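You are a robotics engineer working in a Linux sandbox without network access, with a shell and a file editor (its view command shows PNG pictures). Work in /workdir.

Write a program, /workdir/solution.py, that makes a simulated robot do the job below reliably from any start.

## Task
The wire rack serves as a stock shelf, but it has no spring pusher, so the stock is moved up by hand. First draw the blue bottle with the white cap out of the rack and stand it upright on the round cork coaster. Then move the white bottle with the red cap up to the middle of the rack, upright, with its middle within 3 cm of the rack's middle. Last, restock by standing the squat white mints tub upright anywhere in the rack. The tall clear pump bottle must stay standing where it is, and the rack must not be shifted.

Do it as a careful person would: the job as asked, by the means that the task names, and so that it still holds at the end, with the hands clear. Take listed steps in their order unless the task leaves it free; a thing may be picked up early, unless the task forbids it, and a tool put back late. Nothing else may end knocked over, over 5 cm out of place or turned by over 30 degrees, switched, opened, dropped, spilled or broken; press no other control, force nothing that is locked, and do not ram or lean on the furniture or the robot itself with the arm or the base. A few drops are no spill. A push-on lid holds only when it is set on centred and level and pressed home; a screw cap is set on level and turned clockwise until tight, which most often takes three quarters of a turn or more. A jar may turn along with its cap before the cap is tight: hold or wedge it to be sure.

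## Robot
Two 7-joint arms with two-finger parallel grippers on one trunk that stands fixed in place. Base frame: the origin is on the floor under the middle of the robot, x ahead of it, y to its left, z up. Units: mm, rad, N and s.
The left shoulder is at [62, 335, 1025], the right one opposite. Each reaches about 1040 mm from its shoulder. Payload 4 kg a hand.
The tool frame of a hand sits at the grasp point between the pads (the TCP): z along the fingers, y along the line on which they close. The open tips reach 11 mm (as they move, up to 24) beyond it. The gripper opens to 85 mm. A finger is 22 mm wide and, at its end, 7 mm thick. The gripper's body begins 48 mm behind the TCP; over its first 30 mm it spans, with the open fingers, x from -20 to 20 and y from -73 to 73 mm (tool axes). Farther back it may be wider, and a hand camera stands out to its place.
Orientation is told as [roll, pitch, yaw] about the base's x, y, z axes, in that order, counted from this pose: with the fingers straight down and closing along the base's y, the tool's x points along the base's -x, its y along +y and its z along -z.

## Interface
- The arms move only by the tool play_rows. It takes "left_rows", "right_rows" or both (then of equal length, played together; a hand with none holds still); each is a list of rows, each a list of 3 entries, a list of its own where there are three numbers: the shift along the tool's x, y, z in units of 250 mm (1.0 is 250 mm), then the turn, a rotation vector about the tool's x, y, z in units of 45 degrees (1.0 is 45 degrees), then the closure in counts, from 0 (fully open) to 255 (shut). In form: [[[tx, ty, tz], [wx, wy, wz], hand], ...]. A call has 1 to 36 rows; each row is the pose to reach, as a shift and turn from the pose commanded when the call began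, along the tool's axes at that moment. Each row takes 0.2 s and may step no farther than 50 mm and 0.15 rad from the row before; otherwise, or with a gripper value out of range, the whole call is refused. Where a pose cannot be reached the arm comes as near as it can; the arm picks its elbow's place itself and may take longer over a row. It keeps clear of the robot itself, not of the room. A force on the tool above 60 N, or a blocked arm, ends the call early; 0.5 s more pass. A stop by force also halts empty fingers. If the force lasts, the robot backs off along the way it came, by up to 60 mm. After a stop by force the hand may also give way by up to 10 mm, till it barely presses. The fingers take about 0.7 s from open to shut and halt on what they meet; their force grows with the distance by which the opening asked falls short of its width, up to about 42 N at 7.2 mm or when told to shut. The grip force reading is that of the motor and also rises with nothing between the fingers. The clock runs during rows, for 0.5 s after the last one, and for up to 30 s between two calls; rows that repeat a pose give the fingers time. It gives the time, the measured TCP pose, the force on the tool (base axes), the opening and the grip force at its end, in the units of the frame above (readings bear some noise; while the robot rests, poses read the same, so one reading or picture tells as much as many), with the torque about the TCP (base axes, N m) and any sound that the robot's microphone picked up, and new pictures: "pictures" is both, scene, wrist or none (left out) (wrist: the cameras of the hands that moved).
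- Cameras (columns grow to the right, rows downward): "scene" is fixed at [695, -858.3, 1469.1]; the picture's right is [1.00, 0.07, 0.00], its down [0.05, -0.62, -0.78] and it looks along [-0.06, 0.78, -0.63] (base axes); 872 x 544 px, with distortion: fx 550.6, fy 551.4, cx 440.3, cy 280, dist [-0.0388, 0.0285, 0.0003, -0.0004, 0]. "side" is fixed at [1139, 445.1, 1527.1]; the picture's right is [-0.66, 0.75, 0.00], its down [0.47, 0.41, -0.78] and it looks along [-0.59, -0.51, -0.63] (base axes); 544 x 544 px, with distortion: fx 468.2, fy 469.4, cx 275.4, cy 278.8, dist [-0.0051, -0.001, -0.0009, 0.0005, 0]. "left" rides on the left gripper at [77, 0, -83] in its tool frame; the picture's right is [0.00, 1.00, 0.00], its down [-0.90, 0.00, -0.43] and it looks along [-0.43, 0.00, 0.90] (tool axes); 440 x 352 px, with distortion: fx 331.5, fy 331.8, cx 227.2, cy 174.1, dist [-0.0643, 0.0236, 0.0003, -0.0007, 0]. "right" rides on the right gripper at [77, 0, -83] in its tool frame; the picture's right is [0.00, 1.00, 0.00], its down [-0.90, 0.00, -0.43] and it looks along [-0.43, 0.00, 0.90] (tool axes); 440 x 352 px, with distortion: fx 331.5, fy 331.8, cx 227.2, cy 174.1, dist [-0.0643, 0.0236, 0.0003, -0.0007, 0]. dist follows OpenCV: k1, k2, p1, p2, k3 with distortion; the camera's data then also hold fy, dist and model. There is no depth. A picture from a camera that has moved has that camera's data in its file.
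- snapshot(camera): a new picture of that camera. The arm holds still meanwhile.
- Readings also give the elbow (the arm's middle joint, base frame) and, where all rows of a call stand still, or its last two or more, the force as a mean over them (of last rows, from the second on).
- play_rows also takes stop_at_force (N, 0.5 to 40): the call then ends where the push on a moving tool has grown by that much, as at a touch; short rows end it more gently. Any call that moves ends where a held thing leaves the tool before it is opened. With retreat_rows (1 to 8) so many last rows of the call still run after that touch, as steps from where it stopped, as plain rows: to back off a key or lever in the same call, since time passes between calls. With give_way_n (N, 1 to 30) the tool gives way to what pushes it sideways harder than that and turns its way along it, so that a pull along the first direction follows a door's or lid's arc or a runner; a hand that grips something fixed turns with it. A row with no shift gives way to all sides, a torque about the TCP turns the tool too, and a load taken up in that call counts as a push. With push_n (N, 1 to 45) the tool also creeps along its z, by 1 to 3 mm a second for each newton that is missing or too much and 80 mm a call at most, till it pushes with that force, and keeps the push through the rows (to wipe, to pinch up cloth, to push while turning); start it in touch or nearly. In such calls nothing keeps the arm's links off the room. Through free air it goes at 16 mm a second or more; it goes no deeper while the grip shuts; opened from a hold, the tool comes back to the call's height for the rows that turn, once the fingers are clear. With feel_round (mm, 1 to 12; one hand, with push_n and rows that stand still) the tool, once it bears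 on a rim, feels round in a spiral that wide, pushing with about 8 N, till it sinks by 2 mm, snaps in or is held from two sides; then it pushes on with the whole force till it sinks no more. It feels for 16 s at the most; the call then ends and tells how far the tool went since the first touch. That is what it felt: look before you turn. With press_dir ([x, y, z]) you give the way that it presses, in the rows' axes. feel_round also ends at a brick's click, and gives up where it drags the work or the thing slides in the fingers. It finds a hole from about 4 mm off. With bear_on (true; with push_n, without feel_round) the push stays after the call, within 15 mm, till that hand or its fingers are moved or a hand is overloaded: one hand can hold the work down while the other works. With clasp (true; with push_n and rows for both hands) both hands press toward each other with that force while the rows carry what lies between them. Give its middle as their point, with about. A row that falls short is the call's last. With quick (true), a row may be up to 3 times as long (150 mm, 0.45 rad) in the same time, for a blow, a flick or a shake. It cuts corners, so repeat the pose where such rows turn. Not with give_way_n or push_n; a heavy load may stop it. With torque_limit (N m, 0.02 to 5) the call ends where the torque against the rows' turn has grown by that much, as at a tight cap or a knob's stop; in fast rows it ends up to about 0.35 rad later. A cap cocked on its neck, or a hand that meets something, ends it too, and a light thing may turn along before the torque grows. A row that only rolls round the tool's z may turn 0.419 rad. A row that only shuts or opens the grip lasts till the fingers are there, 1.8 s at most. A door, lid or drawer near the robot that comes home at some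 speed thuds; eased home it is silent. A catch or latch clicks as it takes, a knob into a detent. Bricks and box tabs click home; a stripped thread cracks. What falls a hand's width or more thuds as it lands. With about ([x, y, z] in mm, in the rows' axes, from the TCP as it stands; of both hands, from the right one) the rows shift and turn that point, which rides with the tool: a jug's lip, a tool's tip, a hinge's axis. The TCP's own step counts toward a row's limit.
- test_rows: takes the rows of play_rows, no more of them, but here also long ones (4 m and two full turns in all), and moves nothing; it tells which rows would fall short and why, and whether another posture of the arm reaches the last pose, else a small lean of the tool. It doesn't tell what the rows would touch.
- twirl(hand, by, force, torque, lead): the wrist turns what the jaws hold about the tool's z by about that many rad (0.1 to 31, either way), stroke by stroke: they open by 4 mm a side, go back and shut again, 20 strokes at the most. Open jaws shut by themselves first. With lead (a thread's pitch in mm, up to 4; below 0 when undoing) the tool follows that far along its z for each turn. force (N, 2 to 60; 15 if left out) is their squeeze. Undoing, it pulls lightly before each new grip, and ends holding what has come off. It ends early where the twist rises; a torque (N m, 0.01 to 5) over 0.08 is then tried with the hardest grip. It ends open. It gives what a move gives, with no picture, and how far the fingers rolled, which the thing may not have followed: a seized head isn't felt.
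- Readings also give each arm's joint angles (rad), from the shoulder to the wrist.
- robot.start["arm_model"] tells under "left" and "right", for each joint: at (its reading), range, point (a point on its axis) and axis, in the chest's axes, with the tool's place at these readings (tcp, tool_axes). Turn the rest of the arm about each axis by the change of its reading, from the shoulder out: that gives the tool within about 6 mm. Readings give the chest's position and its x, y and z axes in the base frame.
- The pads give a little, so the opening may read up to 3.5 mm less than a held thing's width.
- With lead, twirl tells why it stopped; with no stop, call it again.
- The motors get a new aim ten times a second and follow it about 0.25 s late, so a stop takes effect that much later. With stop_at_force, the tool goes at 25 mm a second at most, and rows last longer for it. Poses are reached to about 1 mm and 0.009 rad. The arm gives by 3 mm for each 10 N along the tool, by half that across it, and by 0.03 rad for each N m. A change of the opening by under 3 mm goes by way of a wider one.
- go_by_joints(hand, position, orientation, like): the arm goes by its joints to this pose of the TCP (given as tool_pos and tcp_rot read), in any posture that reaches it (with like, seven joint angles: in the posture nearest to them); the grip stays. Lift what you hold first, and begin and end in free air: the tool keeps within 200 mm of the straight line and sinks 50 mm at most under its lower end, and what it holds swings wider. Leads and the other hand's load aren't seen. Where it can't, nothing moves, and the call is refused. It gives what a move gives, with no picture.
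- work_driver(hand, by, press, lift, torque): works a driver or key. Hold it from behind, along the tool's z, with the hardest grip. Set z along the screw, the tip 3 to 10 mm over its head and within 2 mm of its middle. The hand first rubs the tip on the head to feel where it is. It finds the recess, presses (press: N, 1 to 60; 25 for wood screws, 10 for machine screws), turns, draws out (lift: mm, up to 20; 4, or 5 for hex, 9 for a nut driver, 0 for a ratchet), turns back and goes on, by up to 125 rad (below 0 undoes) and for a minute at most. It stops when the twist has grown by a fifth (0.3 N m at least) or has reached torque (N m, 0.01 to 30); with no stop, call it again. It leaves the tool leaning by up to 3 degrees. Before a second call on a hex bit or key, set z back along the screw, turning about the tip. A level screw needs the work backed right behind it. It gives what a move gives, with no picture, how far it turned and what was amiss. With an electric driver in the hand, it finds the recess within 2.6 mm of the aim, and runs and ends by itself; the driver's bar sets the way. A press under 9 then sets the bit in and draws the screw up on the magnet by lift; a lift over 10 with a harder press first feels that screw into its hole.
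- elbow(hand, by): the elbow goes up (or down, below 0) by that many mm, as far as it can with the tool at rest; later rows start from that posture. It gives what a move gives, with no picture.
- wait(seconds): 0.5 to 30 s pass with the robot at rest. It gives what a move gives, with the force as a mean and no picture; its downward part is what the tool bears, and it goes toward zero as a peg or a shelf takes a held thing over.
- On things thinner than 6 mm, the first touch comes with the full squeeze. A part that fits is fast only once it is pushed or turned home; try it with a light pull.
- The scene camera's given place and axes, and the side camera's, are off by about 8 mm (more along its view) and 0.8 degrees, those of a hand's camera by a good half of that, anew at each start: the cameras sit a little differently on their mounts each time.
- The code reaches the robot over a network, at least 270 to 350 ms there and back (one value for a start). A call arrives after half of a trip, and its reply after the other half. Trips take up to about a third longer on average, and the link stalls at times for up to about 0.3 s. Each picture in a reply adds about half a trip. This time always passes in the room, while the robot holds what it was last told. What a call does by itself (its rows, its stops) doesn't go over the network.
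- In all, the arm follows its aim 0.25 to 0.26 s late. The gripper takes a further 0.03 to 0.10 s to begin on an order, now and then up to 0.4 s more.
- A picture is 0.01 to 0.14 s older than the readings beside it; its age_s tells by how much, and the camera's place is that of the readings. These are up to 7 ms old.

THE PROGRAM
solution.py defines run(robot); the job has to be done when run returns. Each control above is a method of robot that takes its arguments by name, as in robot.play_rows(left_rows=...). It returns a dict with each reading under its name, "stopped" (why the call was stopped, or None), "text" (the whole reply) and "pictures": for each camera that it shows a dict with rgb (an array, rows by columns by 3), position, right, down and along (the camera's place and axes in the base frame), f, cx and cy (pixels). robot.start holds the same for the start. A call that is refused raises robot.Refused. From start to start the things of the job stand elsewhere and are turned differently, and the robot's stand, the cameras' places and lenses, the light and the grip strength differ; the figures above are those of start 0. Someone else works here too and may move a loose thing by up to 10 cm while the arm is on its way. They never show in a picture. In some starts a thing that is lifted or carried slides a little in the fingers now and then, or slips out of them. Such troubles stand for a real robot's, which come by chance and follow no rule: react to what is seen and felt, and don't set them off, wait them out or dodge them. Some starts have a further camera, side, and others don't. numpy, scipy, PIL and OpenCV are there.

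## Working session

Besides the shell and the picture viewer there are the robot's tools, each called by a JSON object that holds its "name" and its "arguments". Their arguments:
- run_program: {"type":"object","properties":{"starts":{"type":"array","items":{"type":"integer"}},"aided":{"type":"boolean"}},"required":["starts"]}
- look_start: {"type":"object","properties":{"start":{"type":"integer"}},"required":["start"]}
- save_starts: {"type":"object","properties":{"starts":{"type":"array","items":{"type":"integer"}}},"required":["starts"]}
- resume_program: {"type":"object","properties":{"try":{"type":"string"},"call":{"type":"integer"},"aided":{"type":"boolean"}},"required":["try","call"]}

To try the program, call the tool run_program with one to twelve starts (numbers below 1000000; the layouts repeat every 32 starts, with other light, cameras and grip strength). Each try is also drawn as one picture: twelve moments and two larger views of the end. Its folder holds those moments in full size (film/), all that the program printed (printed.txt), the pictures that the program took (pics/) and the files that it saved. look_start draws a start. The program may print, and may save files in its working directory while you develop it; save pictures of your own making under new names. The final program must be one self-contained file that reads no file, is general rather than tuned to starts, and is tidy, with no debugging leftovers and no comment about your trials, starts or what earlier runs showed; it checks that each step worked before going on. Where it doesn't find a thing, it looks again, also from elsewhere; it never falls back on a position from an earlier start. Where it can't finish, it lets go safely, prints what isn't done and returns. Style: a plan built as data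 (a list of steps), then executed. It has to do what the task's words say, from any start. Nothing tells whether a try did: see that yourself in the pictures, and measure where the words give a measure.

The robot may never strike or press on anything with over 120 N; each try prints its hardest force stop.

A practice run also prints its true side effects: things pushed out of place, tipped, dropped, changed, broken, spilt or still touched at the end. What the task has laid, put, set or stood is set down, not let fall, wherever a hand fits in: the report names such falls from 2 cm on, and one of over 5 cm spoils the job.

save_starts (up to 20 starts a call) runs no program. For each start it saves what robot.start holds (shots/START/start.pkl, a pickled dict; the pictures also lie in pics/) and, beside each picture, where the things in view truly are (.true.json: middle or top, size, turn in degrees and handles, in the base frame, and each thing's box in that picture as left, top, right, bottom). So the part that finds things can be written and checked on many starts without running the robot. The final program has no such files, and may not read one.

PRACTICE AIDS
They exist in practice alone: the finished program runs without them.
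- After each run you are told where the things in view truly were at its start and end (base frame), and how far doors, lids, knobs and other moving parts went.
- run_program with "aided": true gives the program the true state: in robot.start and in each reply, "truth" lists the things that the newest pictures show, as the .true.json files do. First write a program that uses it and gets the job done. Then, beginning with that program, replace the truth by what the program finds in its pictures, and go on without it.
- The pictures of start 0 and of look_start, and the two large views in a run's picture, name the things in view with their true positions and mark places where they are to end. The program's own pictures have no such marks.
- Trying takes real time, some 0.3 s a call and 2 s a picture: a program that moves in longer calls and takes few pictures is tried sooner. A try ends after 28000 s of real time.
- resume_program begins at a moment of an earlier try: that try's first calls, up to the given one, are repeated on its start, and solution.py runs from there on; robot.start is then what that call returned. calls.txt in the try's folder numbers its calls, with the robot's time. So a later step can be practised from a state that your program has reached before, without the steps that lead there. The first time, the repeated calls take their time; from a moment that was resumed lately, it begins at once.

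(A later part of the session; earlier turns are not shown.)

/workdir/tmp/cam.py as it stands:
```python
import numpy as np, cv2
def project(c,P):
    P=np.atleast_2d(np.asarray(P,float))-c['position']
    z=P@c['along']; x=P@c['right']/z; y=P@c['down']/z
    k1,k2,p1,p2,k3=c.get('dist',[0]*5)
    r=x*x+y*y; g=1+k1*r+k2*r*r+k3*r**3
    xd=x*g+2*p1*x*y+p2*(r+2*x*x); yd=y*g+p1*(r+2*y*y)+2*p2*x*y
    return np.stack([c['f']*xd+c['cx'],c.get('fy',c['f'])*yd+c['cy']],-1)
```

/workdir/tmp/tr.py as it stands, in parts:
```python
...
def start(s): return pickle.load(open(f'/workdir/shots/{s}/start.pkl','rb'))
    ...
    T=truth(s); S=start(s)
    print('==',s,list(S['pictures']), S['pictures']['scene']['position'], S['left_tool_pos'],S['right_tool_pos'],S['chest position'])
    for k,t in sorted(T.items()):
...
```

View /workdir/tmp/a.png

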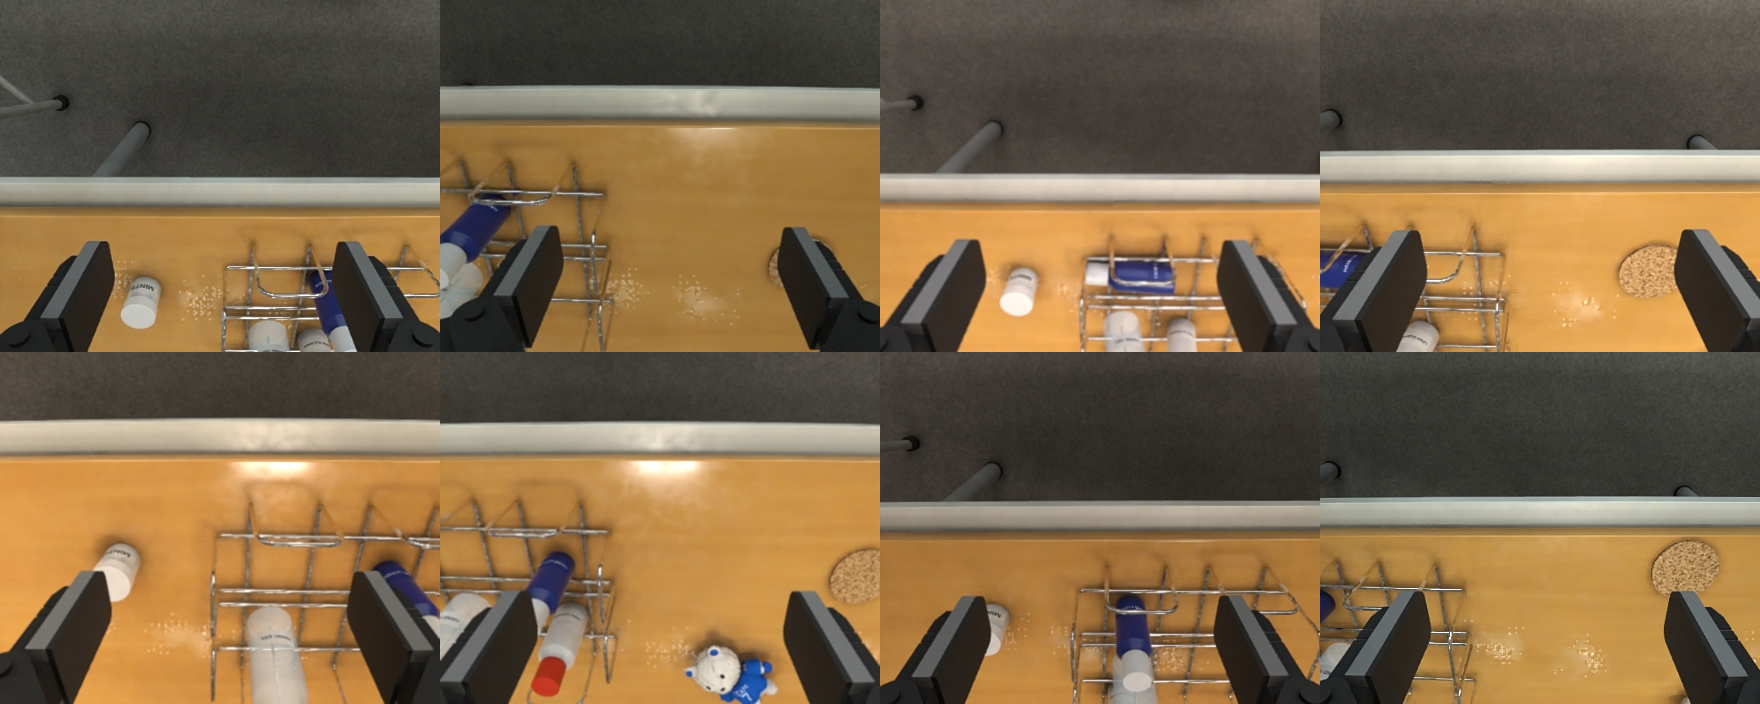

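View /workdir/tmp/b.png

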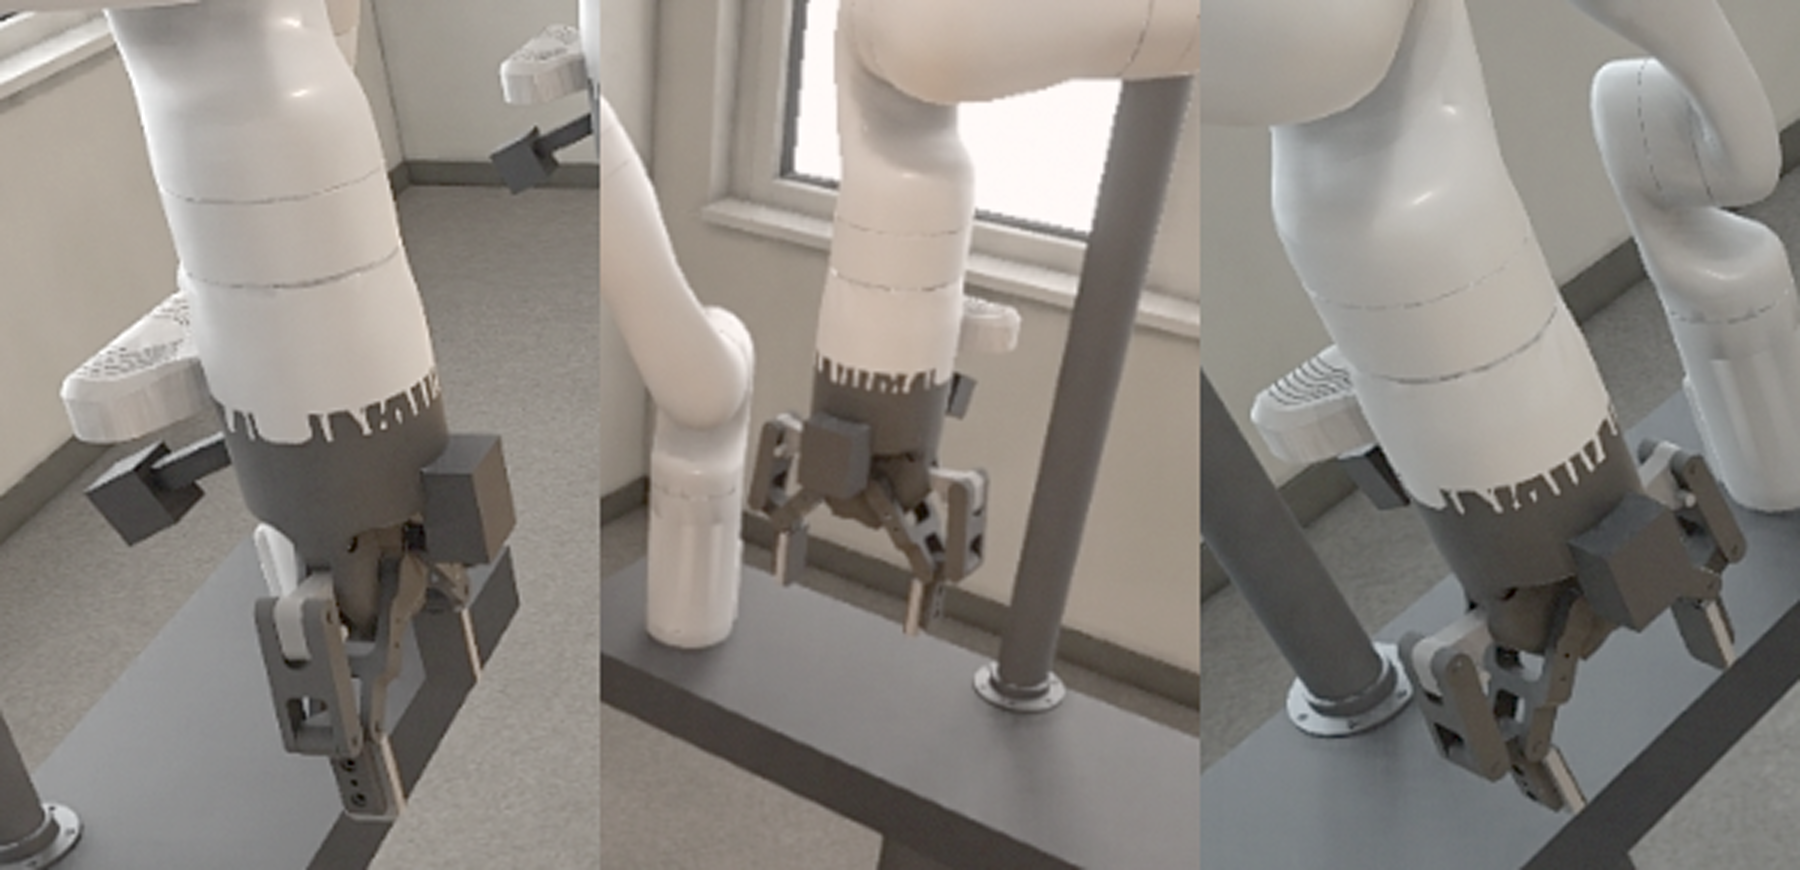

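```bash
cd /workdir; mkdir -p dev; cat > dev/base0.py <<'E'
import pickle, time
import numpy as np
from scipy.spatial.transform import Rotation as Rot
UP=np.array([0,0,1.]); TABLE=768.
R0=np.diag([-1.,1,-1]); RD=np.diag([1.,-1,-1])
def unit(v): return v/np.linalg.norm(v,axis=-1,keepdims=True)
def rotv(v): return Rot.from_rotvec(v).as_matrix()
def from_rpy(r): return Rot.from_euler('xyz',r).as_matrix()@R0
def to_rpy(R): return Rot.from_matrix(R@R0).as_euler('xyz')
def split(R):
    z=R[:,2]; ax=np.cross(-UP,z); n=np.linalg.norm(ax)
    s=ax/max(n,1e-9)*np.arctan2(n,-z[2]); M=rotv(-s)@R
    return np.array([s[0],s[1],np.arctan2(M[1,0],M[0,0])])
def join(a): return rotv([a[0],a[1],0])@rotv([0,0,a[2]])@RD
class Arm:
    def __init__(s,robot,name,log):
        s.robot,s.name,s.log=robot,name,log; s.grip=0; s.r=robot.start
    def pose(s): return np.array(s.r[s.name+'_tool_pos']),from_rpy(s.r[s.name+'_tcp_rot'])
    def path(s,p1,R1,step=40,turn=0.11,start=None):
        p0,Ra=start or s.pose(); a0,a1=split(Ra),split(R1)
        n=int(np.ceil(max(np.linalg.norm(p1-p0)/step,np.linalg.norm(a1-a0)/turn,1)))
        t=np.r_[0.4,np.arange(1,n)+0.0,n-0.4,n,n]/n if n>1 else np.array([0.5,1,1])
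        return [(p0+(p1-p0)*u,join(a0+(a1-a0)*u)) for u in t]
    def rows(s,poses):
        p0,Ra=s.pose()
        return [[(Ra.T@(p-p0)/250).tolist(),(Rot.from_matrix(Ra.T@R).as_rotvec()/(np.pi/4)).tolist(),s.grip] for p,R in poses]
    def play(s,poses,pictures='none',**kw):
        for i in range(0,len(poses),36):
            last=i+36>=len(poses)
            s.r=s.robot.play_rows(**{s.name+'_rows':s.rows(poses[i:i+36])},pictures=pictures if last else 'none',**kw)
            s.log.append(s.r)
            if s.r['stopped']: print('STOP',s.r['stopped']); break
        p,R=s.pose(); print(s.name,'err',np.round(p-poses[-1][0],1),np.round(Rot.from_matrix(R@poses[-1][1].T).as_rotvec(),3),s.r[s.name+'_joint angles'],s.r[s.name+'_elbow'],s.r['time_s'])
        return s.r
    def move(s,p,R,step=40,**kw): return s.play(s.path(np.array(p,float),R,step),**kw)
    def hand(s,g,**kw):
        s.grip=g; return s.play([s.pose()]*2,**kw)
    def joints(s,p,R,**kw):
        s.r=s.robot.go_by_joints(hand=s.name,position=list(map(float,p)),orientation=to_rpy(R).tolist(),**kw); s.log.append(s.r)
        print(s.name,'joints',s.r[s.name+'_joint angles'],s.r[s.name+'_elbow'],s.r['time_s'],s.r['stopped'])
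CAM=np.array([77.,0,-83])
def tilted(az,tilt,twist=0):
    return rotv([0,0,az])@rotv([0,-tilt,0])@rotv([0,0,twist])@RD
def view(target,az,tilt,d):
    R=tilted(az,tilt+0.445); along=R@unit(np.array([-0.43,0,0.9]))
    return np.array(target)-along*d-R@CAM,R
def T(r,name):
    for t in r['truth']:
        if t['name']==name: return t
E
cat > dev/e1.py <<'E'
def run(robot):
    log=[robot.start]; t0=time.time()
    A={n:Arm(robot,n,log) for n in ('left','right')}
    print(type(robot.start['truth']), [t['name'] for t in robot.start['truth']])
    rack=np.array(T(robot.start,'wire rack')['top'])
    for n,sg in (('left',1),('right',-1)):
        A[n].joints([480,sg*480,1100],tilted(0,0.6),like=[0,0.3*sg,0,1.5,0,0.8,0] if n=='left' else None)
    print(log[-1]['text'])
    L,Rr=A['left'],A['right']
    r=robot.test_rows(left_rows=L.rows([(np.array([800,300,1000.]),tilted(0,0.6)),(np.array([1100,0,900.]),tilted(0,0.2)),(np.array([800,300,1000.]),tilted(0,0.6))])); print({k:v for k,v in r.items() if k!='pictures'})
    r=robot.test_rows(left_rows=L.rows([(np.array([800,300,1000.]),tilted(0,0.6))])); print({k:v for k,v in r.items() if k!='pictures'})
    for n,sg in (('left',1),('right',-1)):
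        a=A[n]
        for az,tilt,d in ((-sg*1.1,0.6,450),(-sg*0.5,0.3,420),(0,0.7,450)):
            a.move(*view(rack+[0,0,30],az,tilt,d),pictures='wrist'); print('wall',time.time()-t0)
        a.move([480,sg*480,1100],tilted(0,0.6))
    # hand portraits
    Rr.move([520,-200,1100],tilted(0,0))
    for az,tl,g in ((-1.57,1.2,0),):
        L.move(*view([520,-200,1180],az,tl,380),pictures='wrist')
    Rr.move([520,-200,1100],tilted(1.57,0)); log.append(robot.snapshot(camera='left'))
    for g in (60,120,180,255):
        Rr.hand(g); print(g,Rr.r['right_opening'],Rr.r['right_gripper_force']); log.append(robot.snapshot(camera='left'))
    Rr.hand(0);Rr.move([520,-200,1100],tilted(-1.57,0)); log.append(robot.snapshot(camera='left'))
    print(log[-1].keys(), log[-1]['text'])
    pickle.dump(log,open('log.pkl','wb'))
E
cat dev/base0.py dev/e1.py > solution.py
```

```text
(no output)
```

{"name": "run_program", "arguments": {"starts": [5], "aided": true}}

```text
start 5: the program ran to its end; ended at 77 s after 27 calls; force stops 0; side effects: none; picture: runs/003_start5/film.png
truly, at the start (base frame, mm): hand lotion bottle middle [801.0, 126.0, 825.0], turned -90.0 degrees; coaster top [789.0, 498.0, 774.0], turned 96.0 degrees; lens cleaner bottle middle [907.0, 123.0, 825.0], turned -90.0 degrees; wire rack top [837.0, 36.0, 778.0], turned -90.0 degrees; mints tub middle [820.0, -249.0, 794.0], turned -90.0 degrees; hand gel bottle middle [1017.0, -45.0, 848.0], turned -90.0 degrees; hand lotion cap middle [801.0, 126.0, 892.0], turned -90.0 degrees
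truly, at the end (base frame, mm): hand lotion bottle middle [801.0, 126.0, 825.0], turned -90.0 degrees; coaster top [789.0, 498.0, 774.0], turned 96.0 degrees; lens cleaner bottle middle [907.0, 123.0, 825.0], turned -90.0 degrees; wire rack top [837.0, 36.0, 778.0], turned -90.0 degrees; mints tub middle [820.0, -249.0, 794.0], turned -90.0 degrees; hand gel bottle middle [1017.0, -45.0, 848.0], turned -90.0 degrees; mints cap middle [820.0, -249.0, 820.0], turned -90.0 degrees
truly, parts that move: gel pump slides from 0 (shut) to 14 (open) mm: -0 at the start, -0 to -0 on the way, -0 at the end
el bottle', 'centre': [1017.0, -45.0, 848.0], 'size': [68.0, 68.0, 160.0], 'yaw': -90.0, 'tilt': 0, 'foot_top_z': [768.0, 928.0]}]}
left err [-1.  -1.  -0.8] [ 0.001  0.005 -0.003] [-0.185, 0.726, 0.126, 1.215, -1.197, 1.26, 1.815] [334.2, 387.2, 1339.8] 16.9
wall 20.360154628753662
left err [-0.1 -1.7 -2.1] [ 0.    -0.002 -0.005] [0.571, 0.51, 0.503, 1.339, -0.698, 0.709, 0.686] [238.2, 223.9, 1390.4] 20.2
wall 23.590574741363525
left err [-1.   1.7  0.9] [ 0.002 -0.002  0.003] [1.702, 0.757, 1.318, 2.009, -0.726, -0.058, -0.117] [32.3, 39.4, 1325.0] 23.4
wall 29.129005432128906
left err [ 0.7 -0.3  1.4] [0.002 0.003 0.002] [1.977, 0.058, 2.635, 1.904, -0.508, 0.857, 0.904] [64.9, 297.4, 1443.0] 27.6
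right err [ 0.8 -0.1  1.1] [ 0.001  0.004 -0.001] [-0.339, 0.737, -0.41, 1.255, -0.883, 0.925, 1.644] [324.1, -430.4, 1337.6] 32.0
wall 38.659201860427856
right err [ 0.2 -0.7 -1.5] [-0.001 -0.001 -0.001] [0.541, 0.545, 0.25, 1.236, -0.354, 0.653, 0.326] [247.7, -223.5, 1383.2] 35.3
wall 43.58061981201172
right err [ 1.  -0.3  0. ] [-0.004 -0.003 -0.003] [1.768, 1.154, 1.651, 1.815, -1.278, 0.4, 0.147] [-4.1, 52.8, 1191.6] 40.4
wall 49.49108648300171
right err [ 0.2 -0.3 -2.9] [ 0.004 -0.004  0.002] [1.189, 0.201, 2.011, 1.93, -0.75, 0.974, 1.127] [106.6, -253.3, 1437.4] 44.8
right err [1.4 0.5 0.9] [-0.004  0.005  0.002] [0.958, 0.712, 1.51, 1.196, -0.731, 1.817, 0.319] [231.0, -108.2, 1337.9] 47.9
left err [-0.3  0.2  0.1] [ 0.001  0.002 -0.001] [2.358, -0.717, 2.066, 1.686, -1.164, 1.169, 2.053] [266.2, 509.1, 1345.2] 53.7
right err [-2.  -0.6  0. ] [ 0.002 -0.    -0.004] [0.888, 0.541, 1.138, 1.216, -0.49, 1.665, 1.703] [205.2, -163.4, 1380.4] 58.3
right err [ 0.   0.  -0.2] [-0.002  0.    -0.   ] [0.888, 0.543, 1.138, 1.216, -0.49, 1.667, 1.703] [205.2, -163.4, 1380.4] 60.3
60 65.4 0.0
right err [0. 0. 0.] [0. 0. 0.] [0.888, 0.541, 1.138, 1.216, -0.49, 1.667, 1.703] [205.2, -163.4, 1380.4] 62.2
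120 45.3 0.0
right err [0. 0. 0.] [0. 0. 0.] [0.888, 0.541, 1.138, 1.216, -0.49, 1.667, 1.703] [205.2, -163.4, 1380.4] 64.2
180 25.1 0.0
right err [0. 0. 0.] [0. 0. 0.] [0.888, 0.541, 1.138, 1.216, -0.49, 1.667, 1.703] [205.2, -163.4, 1380.4] 66.4
255 0.1 22.3
right err [0. 0. 0.] [0. 0. 0.] [0.888, 0.541, 1.138, 1.216, -0.49, 1.667, 1.703] [205.2, -163.4, 1380.4] 69.0
right err [ 0.9 -0.6 -0.3] [ 0.003 -0.004  0.001] [0.967, 0.721, 1.543, 1.213, -0.754, 1.817, -1.229] [231.7, -104.1, 1334.1] 76.3
dict_keys(['stopped', 'text', 'taken', 'truth', 'pictures']) taken
```

```bash
cd /workdir; ls runs/003_start5 runs/003_start5/pics; cut -c1-700 runs/003_start5/printed.txt | grep -v "^left_\|^right_" | head -14; cat runs/003_start5/calls.txt | cut -c1-150 | head -8; python3 - <<'E'
import cv2,glob,numpy as np
f=sorted(glob.glob('/workdir/runs/003_start5/pics/*.png'));f=[x for x in f if '000_' not in x]
ims=[cv2.imread(x) for x in f]
while len(ims)%4: ims.append(ims[0]*0)
cv2.imwrite('/workdir/tmp/a.png',np.vstack([np.hstack(ims[i:i+4]) for i in range(0,len(ims),4)]))
E
```

```text
runs/003_start5:
calls.txt
film
film.png
log.pkl
pics
printed.txt
solution.py

runs/003_start5/pics:
000_left.json
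000_left.png
000_right.json
000_right.png
000_scene.json
000_scene.png
000_side.json
000_side.png
007_left.json
007_left.png
008_left.json
008_left.png
010_left.json
010_left.png
013_right.json
013_right.png
014_right.json
014_right.png
016_right.json
016_right.png
020_left.json
020_left.png
023_left.json
023_left.png
026_left.json
026_left.png
028_left.json
028_left.png
030_left.json
030_left.png
033_left.json
033_left.png
037_left.json
037_left.png
<class 'list'> ['hand lotion bottle', 'coaster', 'lens cleaner bottle', 'wire rack', 'mints tub', 'hand gel bottle', 'hand lotion cap']
left joints [-0.045, -0.052, 0.485, 1.908, -0.384, 0.787, 0.738] [39.2, 337.3, 1443.4] 6.0 None
right joints [-0.524, -0.033, 0.031, 1.894, -0.428, 0.801, 0.784] [47.6, -328.9, 1443.7] 12.0 None
time_s: 12.0
chest position: [-0.0, 0.1, 1024.8]
chest axes: [[1.0, 0.0, 0.0], [0.0, 1.0, 0.0], [0.0, 0.0, 1.0]]
{'stopped': None, 'text': 'left hand would fall short: row 2, 3 (row 2: joint 4 at its end (1 is at the shoulder); short by 297.0 mm and 0.279 rad; another posture of the arm reaches the last pose)', 'left hand would fall short': 'row 2, 3 (row 2: joint 4 at its end (1 is at the shoulder); short by 297.0 mm and 0.279 rad; another posture of the arm reaches the last pose)', 'truth': [{'name': 'hand lotion bottle', 'centre': [801.0, 126.0, 825.0], 'size': [48.0, 48.0, 115.0], 'yaw': -90.0, 'tilt': 0, 'foot_top_z': [768.0, 883.0]}, {'name': 'coaster', 'top': [789.0, 498.0, 774.0], 'size': [80.0, 80.0], 'yaw': 96.0}, {'name': 'lens cleaner bottle', 'centre': [907.0, 123.0, 825.0], 'size': [52.0,
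{'stopped': None, 'text': 'every row is in reach', 'every row is in reach': '', 'truth': [{'name': 'hand lotion bottle', 'centre': [801.0, 126.0, 825.0], 'size': [48.0, 48.0, 115.0], 'yaw': -90.0, 'tilt': 0, 'foot_top_z': [768.0, 883.0]}, {'name': 'coaster', 'top': [789.0, 498.0, 774.0], 'size': [80.0, 80.0], 'yaw': 96.0}, {'name': 'lens cleaner bottle', 'centre': [907.0, 123.0, 825.0], 'size': [52.0, 52.0, 115.0], 'yaw': -90.0, 'tilt': 0, 'foot_top_z': [768.0, 883.0]}, {'name': 'wire rack', 'top': [837.0, 36.0, 778.0], 'size': [280.0, 240.0], 'yaw': -90.0}, {'name': 'mints tub', 'centre': [820.0, -249.0, 794.0], 'size': [48.0, 48.0, 52.0], 'yaw': -90.0, 'tilt': 0, 'foot_top_z': [768.0, 820.
left err [-1.  -1.  -0.8] [ 0.001  0.005 -0.003] [-0.185, 0.726, 0.126, 1.215, -1.197, 1.26, 1.815] [334.2, 387.2, 1339.8] 16.9
wall 20.360154628753662
left err [-0.1 -1.7 -2.1] [ 0.    -0.002 -0.005] [0.571, 0.51, 0.503, 1.339, -0.698, 0.709, 0.686] [238.2, 223.9, 1390.4] 20.2
wall 23.590574741363525
left err [-1.   1.7  0.9] [ 0.002 -0.002  0.003] [1.702, 0.757, 1.318, 2.009, -0.726, -0.058, -0.117] [32.3, 39.4, 1325.0] 23.4
wall 29.129005432128906
1 6.0 s go_by_joints
2 12.0 s go_by_joints
3 12.3 s test_rows
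4 12.6 s test_rows
5 16.9 s play_rows
6 20.2 s play_rows
7 23.4 s play_rows
8 27.6 s play_rows
```

View /workdir/tmp/a.png

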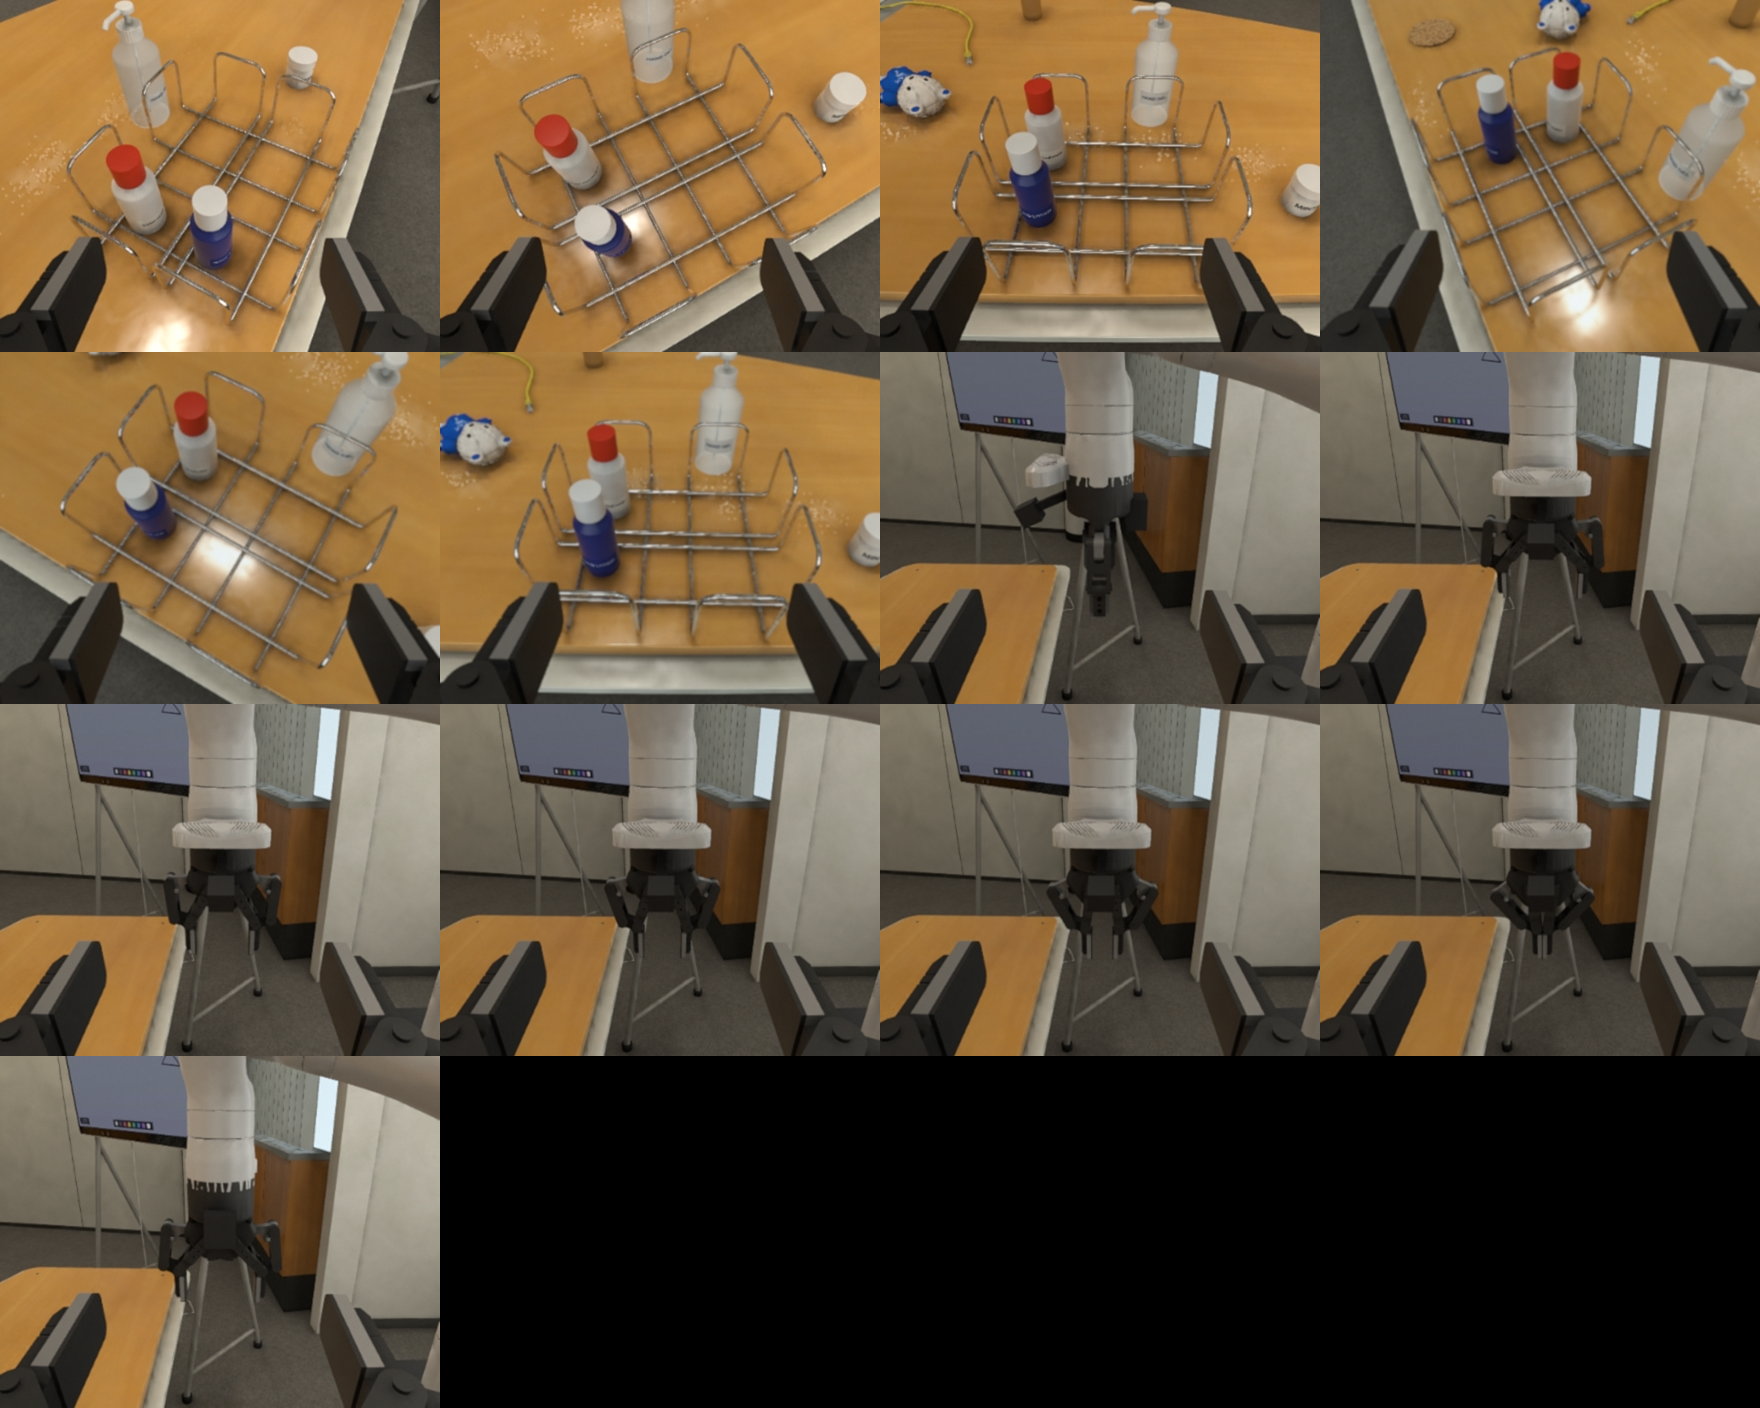

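```bash
cd /workdir; cat > tmp/x.py <<'E'
import sys,pickle; sys.path.insert(0,'/workdir/tmp'); sys.path.insert(0,'/workdir/dev')
from cam import *; from base0 import *
log=pickle.load(open('runs/003_start5/log.pkl','rb'))
V=[];pose=None
for r in log:
    if 'right_tool_pos' in r: pose=(np.array(r['right_tool_pos']),from_rpy(r['right_tcp_rot']))
    for c,p in r['pictures'].items(): V.append((c,p,pose))
V=V[10:]
def rect(v,ax,off=0,S=2.2):
    c,p,(t,R)=v
    a=np.arange(-110,110,1/S); z=np.arange(-260,40,1/S); A,Z=np.meshgrid(a,z)
    P=np.zeros(A.shape+(3,)); P[...,ax]=A; P[...,2]=Z; P[...,1-ax]=off
    u=project(p,P.reshape(-1,3)@R.T+t).reshape(A.shape+(2,)).astype(np.float32)
    im=cv2.remap(p['rgb'],u[...,0],u[...,1],cv2.INTER_CUBIC); im=np.clip(300*(im/255.)**0.55,0,255).astype(np.uint8).copy()
    for k in range(-100,101,20): cv2.line(im,(int((k+110)*S),0),(int((k+110)*S),999),(0,255,0) if k else (255,0,0),1); cv2.putText(im,str(k),(int((k+110)*S)-10,12),0,0.35,(255,255,0))
    for k in range(-240,41,20): cv2.line(im,(0,int((k+260)*S)),(999,int((k+260)*S)),(0,255,0) if k else (255,0,0),1); cv2.putText(im,str(k),(0,int((k+260)*S)),0,0.35,(255,255,0))
    return im
ims=[rect(V[0],0),rect(V[1],1),rect(V[3],1),rect(V[6],1)]
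cv2.imwrite('tmp/a.png',np.hstack(ims)[...,::-1])
E
python3 tmp/x.py
```

```text
(no output)
```

View /workdir/tmp/a.png

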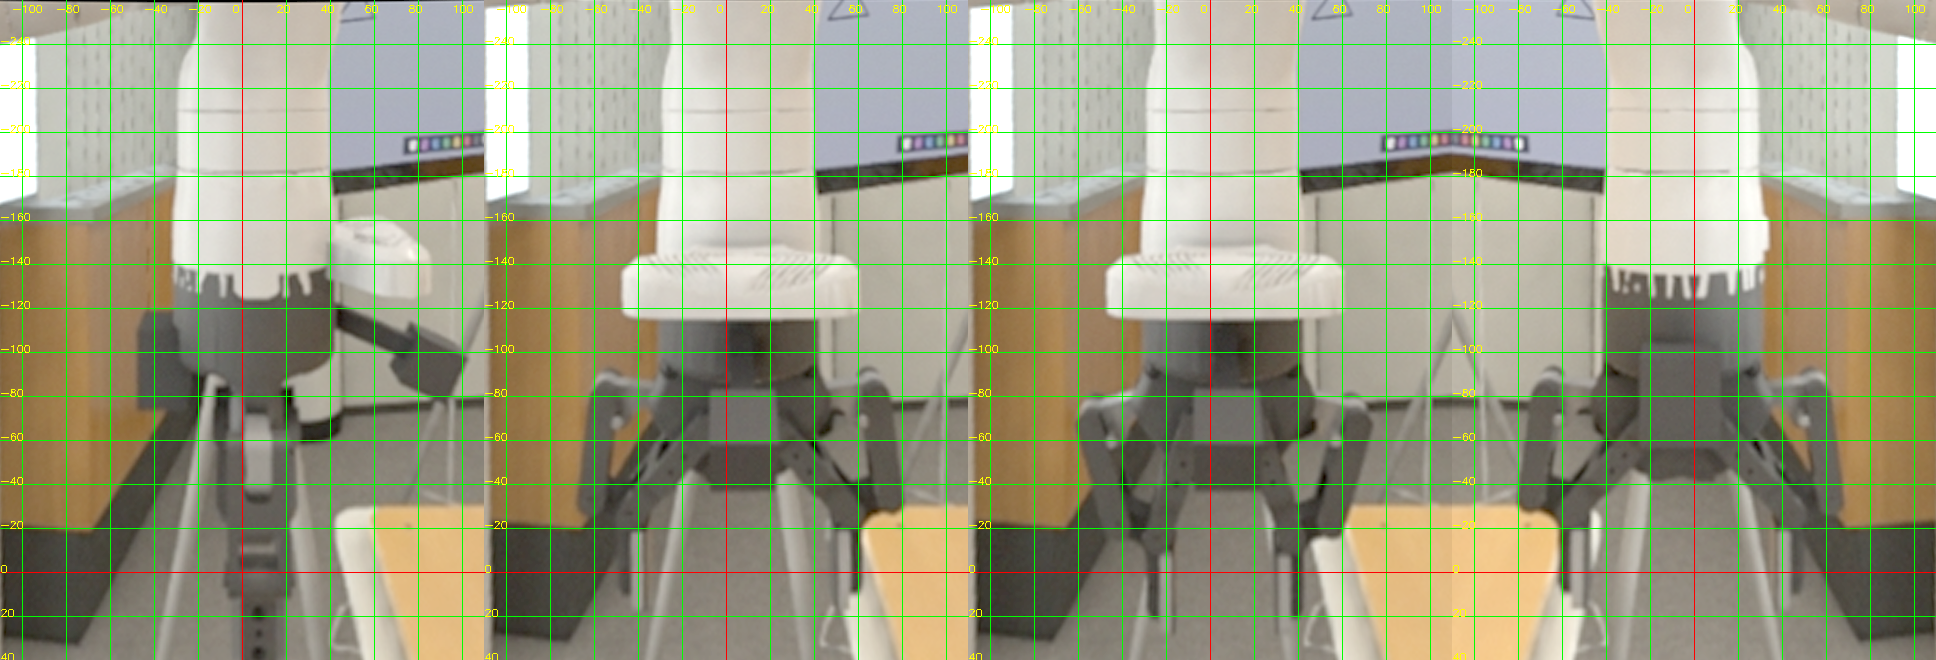

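```bash
cd /workdir; cat > dev/e2.py <<'E'
def run(robot):
    log=[robot.start]; t0=time.time()
    A={n:Arm(robot,n,log) for n in ('left','right')}
    rack=np.array(T(robot.start,'wire rack')['top'])
    for n,sg in (('left',1),('right',-1)):
        A[n].joints([480,sg*480,1100],tilted(0,0.6))
    for c in ('scene','side'):
        if c in robot.start['pictures']: log.append(robot.snapshot(camera=c))
    for n,sg,other in (('left',1,'coaster'),('right',-1,'mints tub')):
        a=A[n]; sh=np.array([62,sg*335,1025])
        az0=np.arctan2(*(rack-sh)[1::-1])
        t=T(robot.start,other); o=np.array(t.get('top',t.get('centre')))
        az1=np.arctan2(*(o-sh)[1::-1])
        for tg,az,tilt,d in ((o,az1,0.4,400),(rack+[0,0,30],az0-sg*0.8,0.7,450),(rack+[0,0,30],az0,0.3,420)):
            a.move(*view(tg,az,tilt,d),pictures='wrist')
        a.move([480,sg*480,1100],tilted(0,0.6))
    pickle.dump(log,open('log.pkl','wb'))
E
cat dev/base0.py dev/e2.py > solution.py
```

```text
(no output)
```

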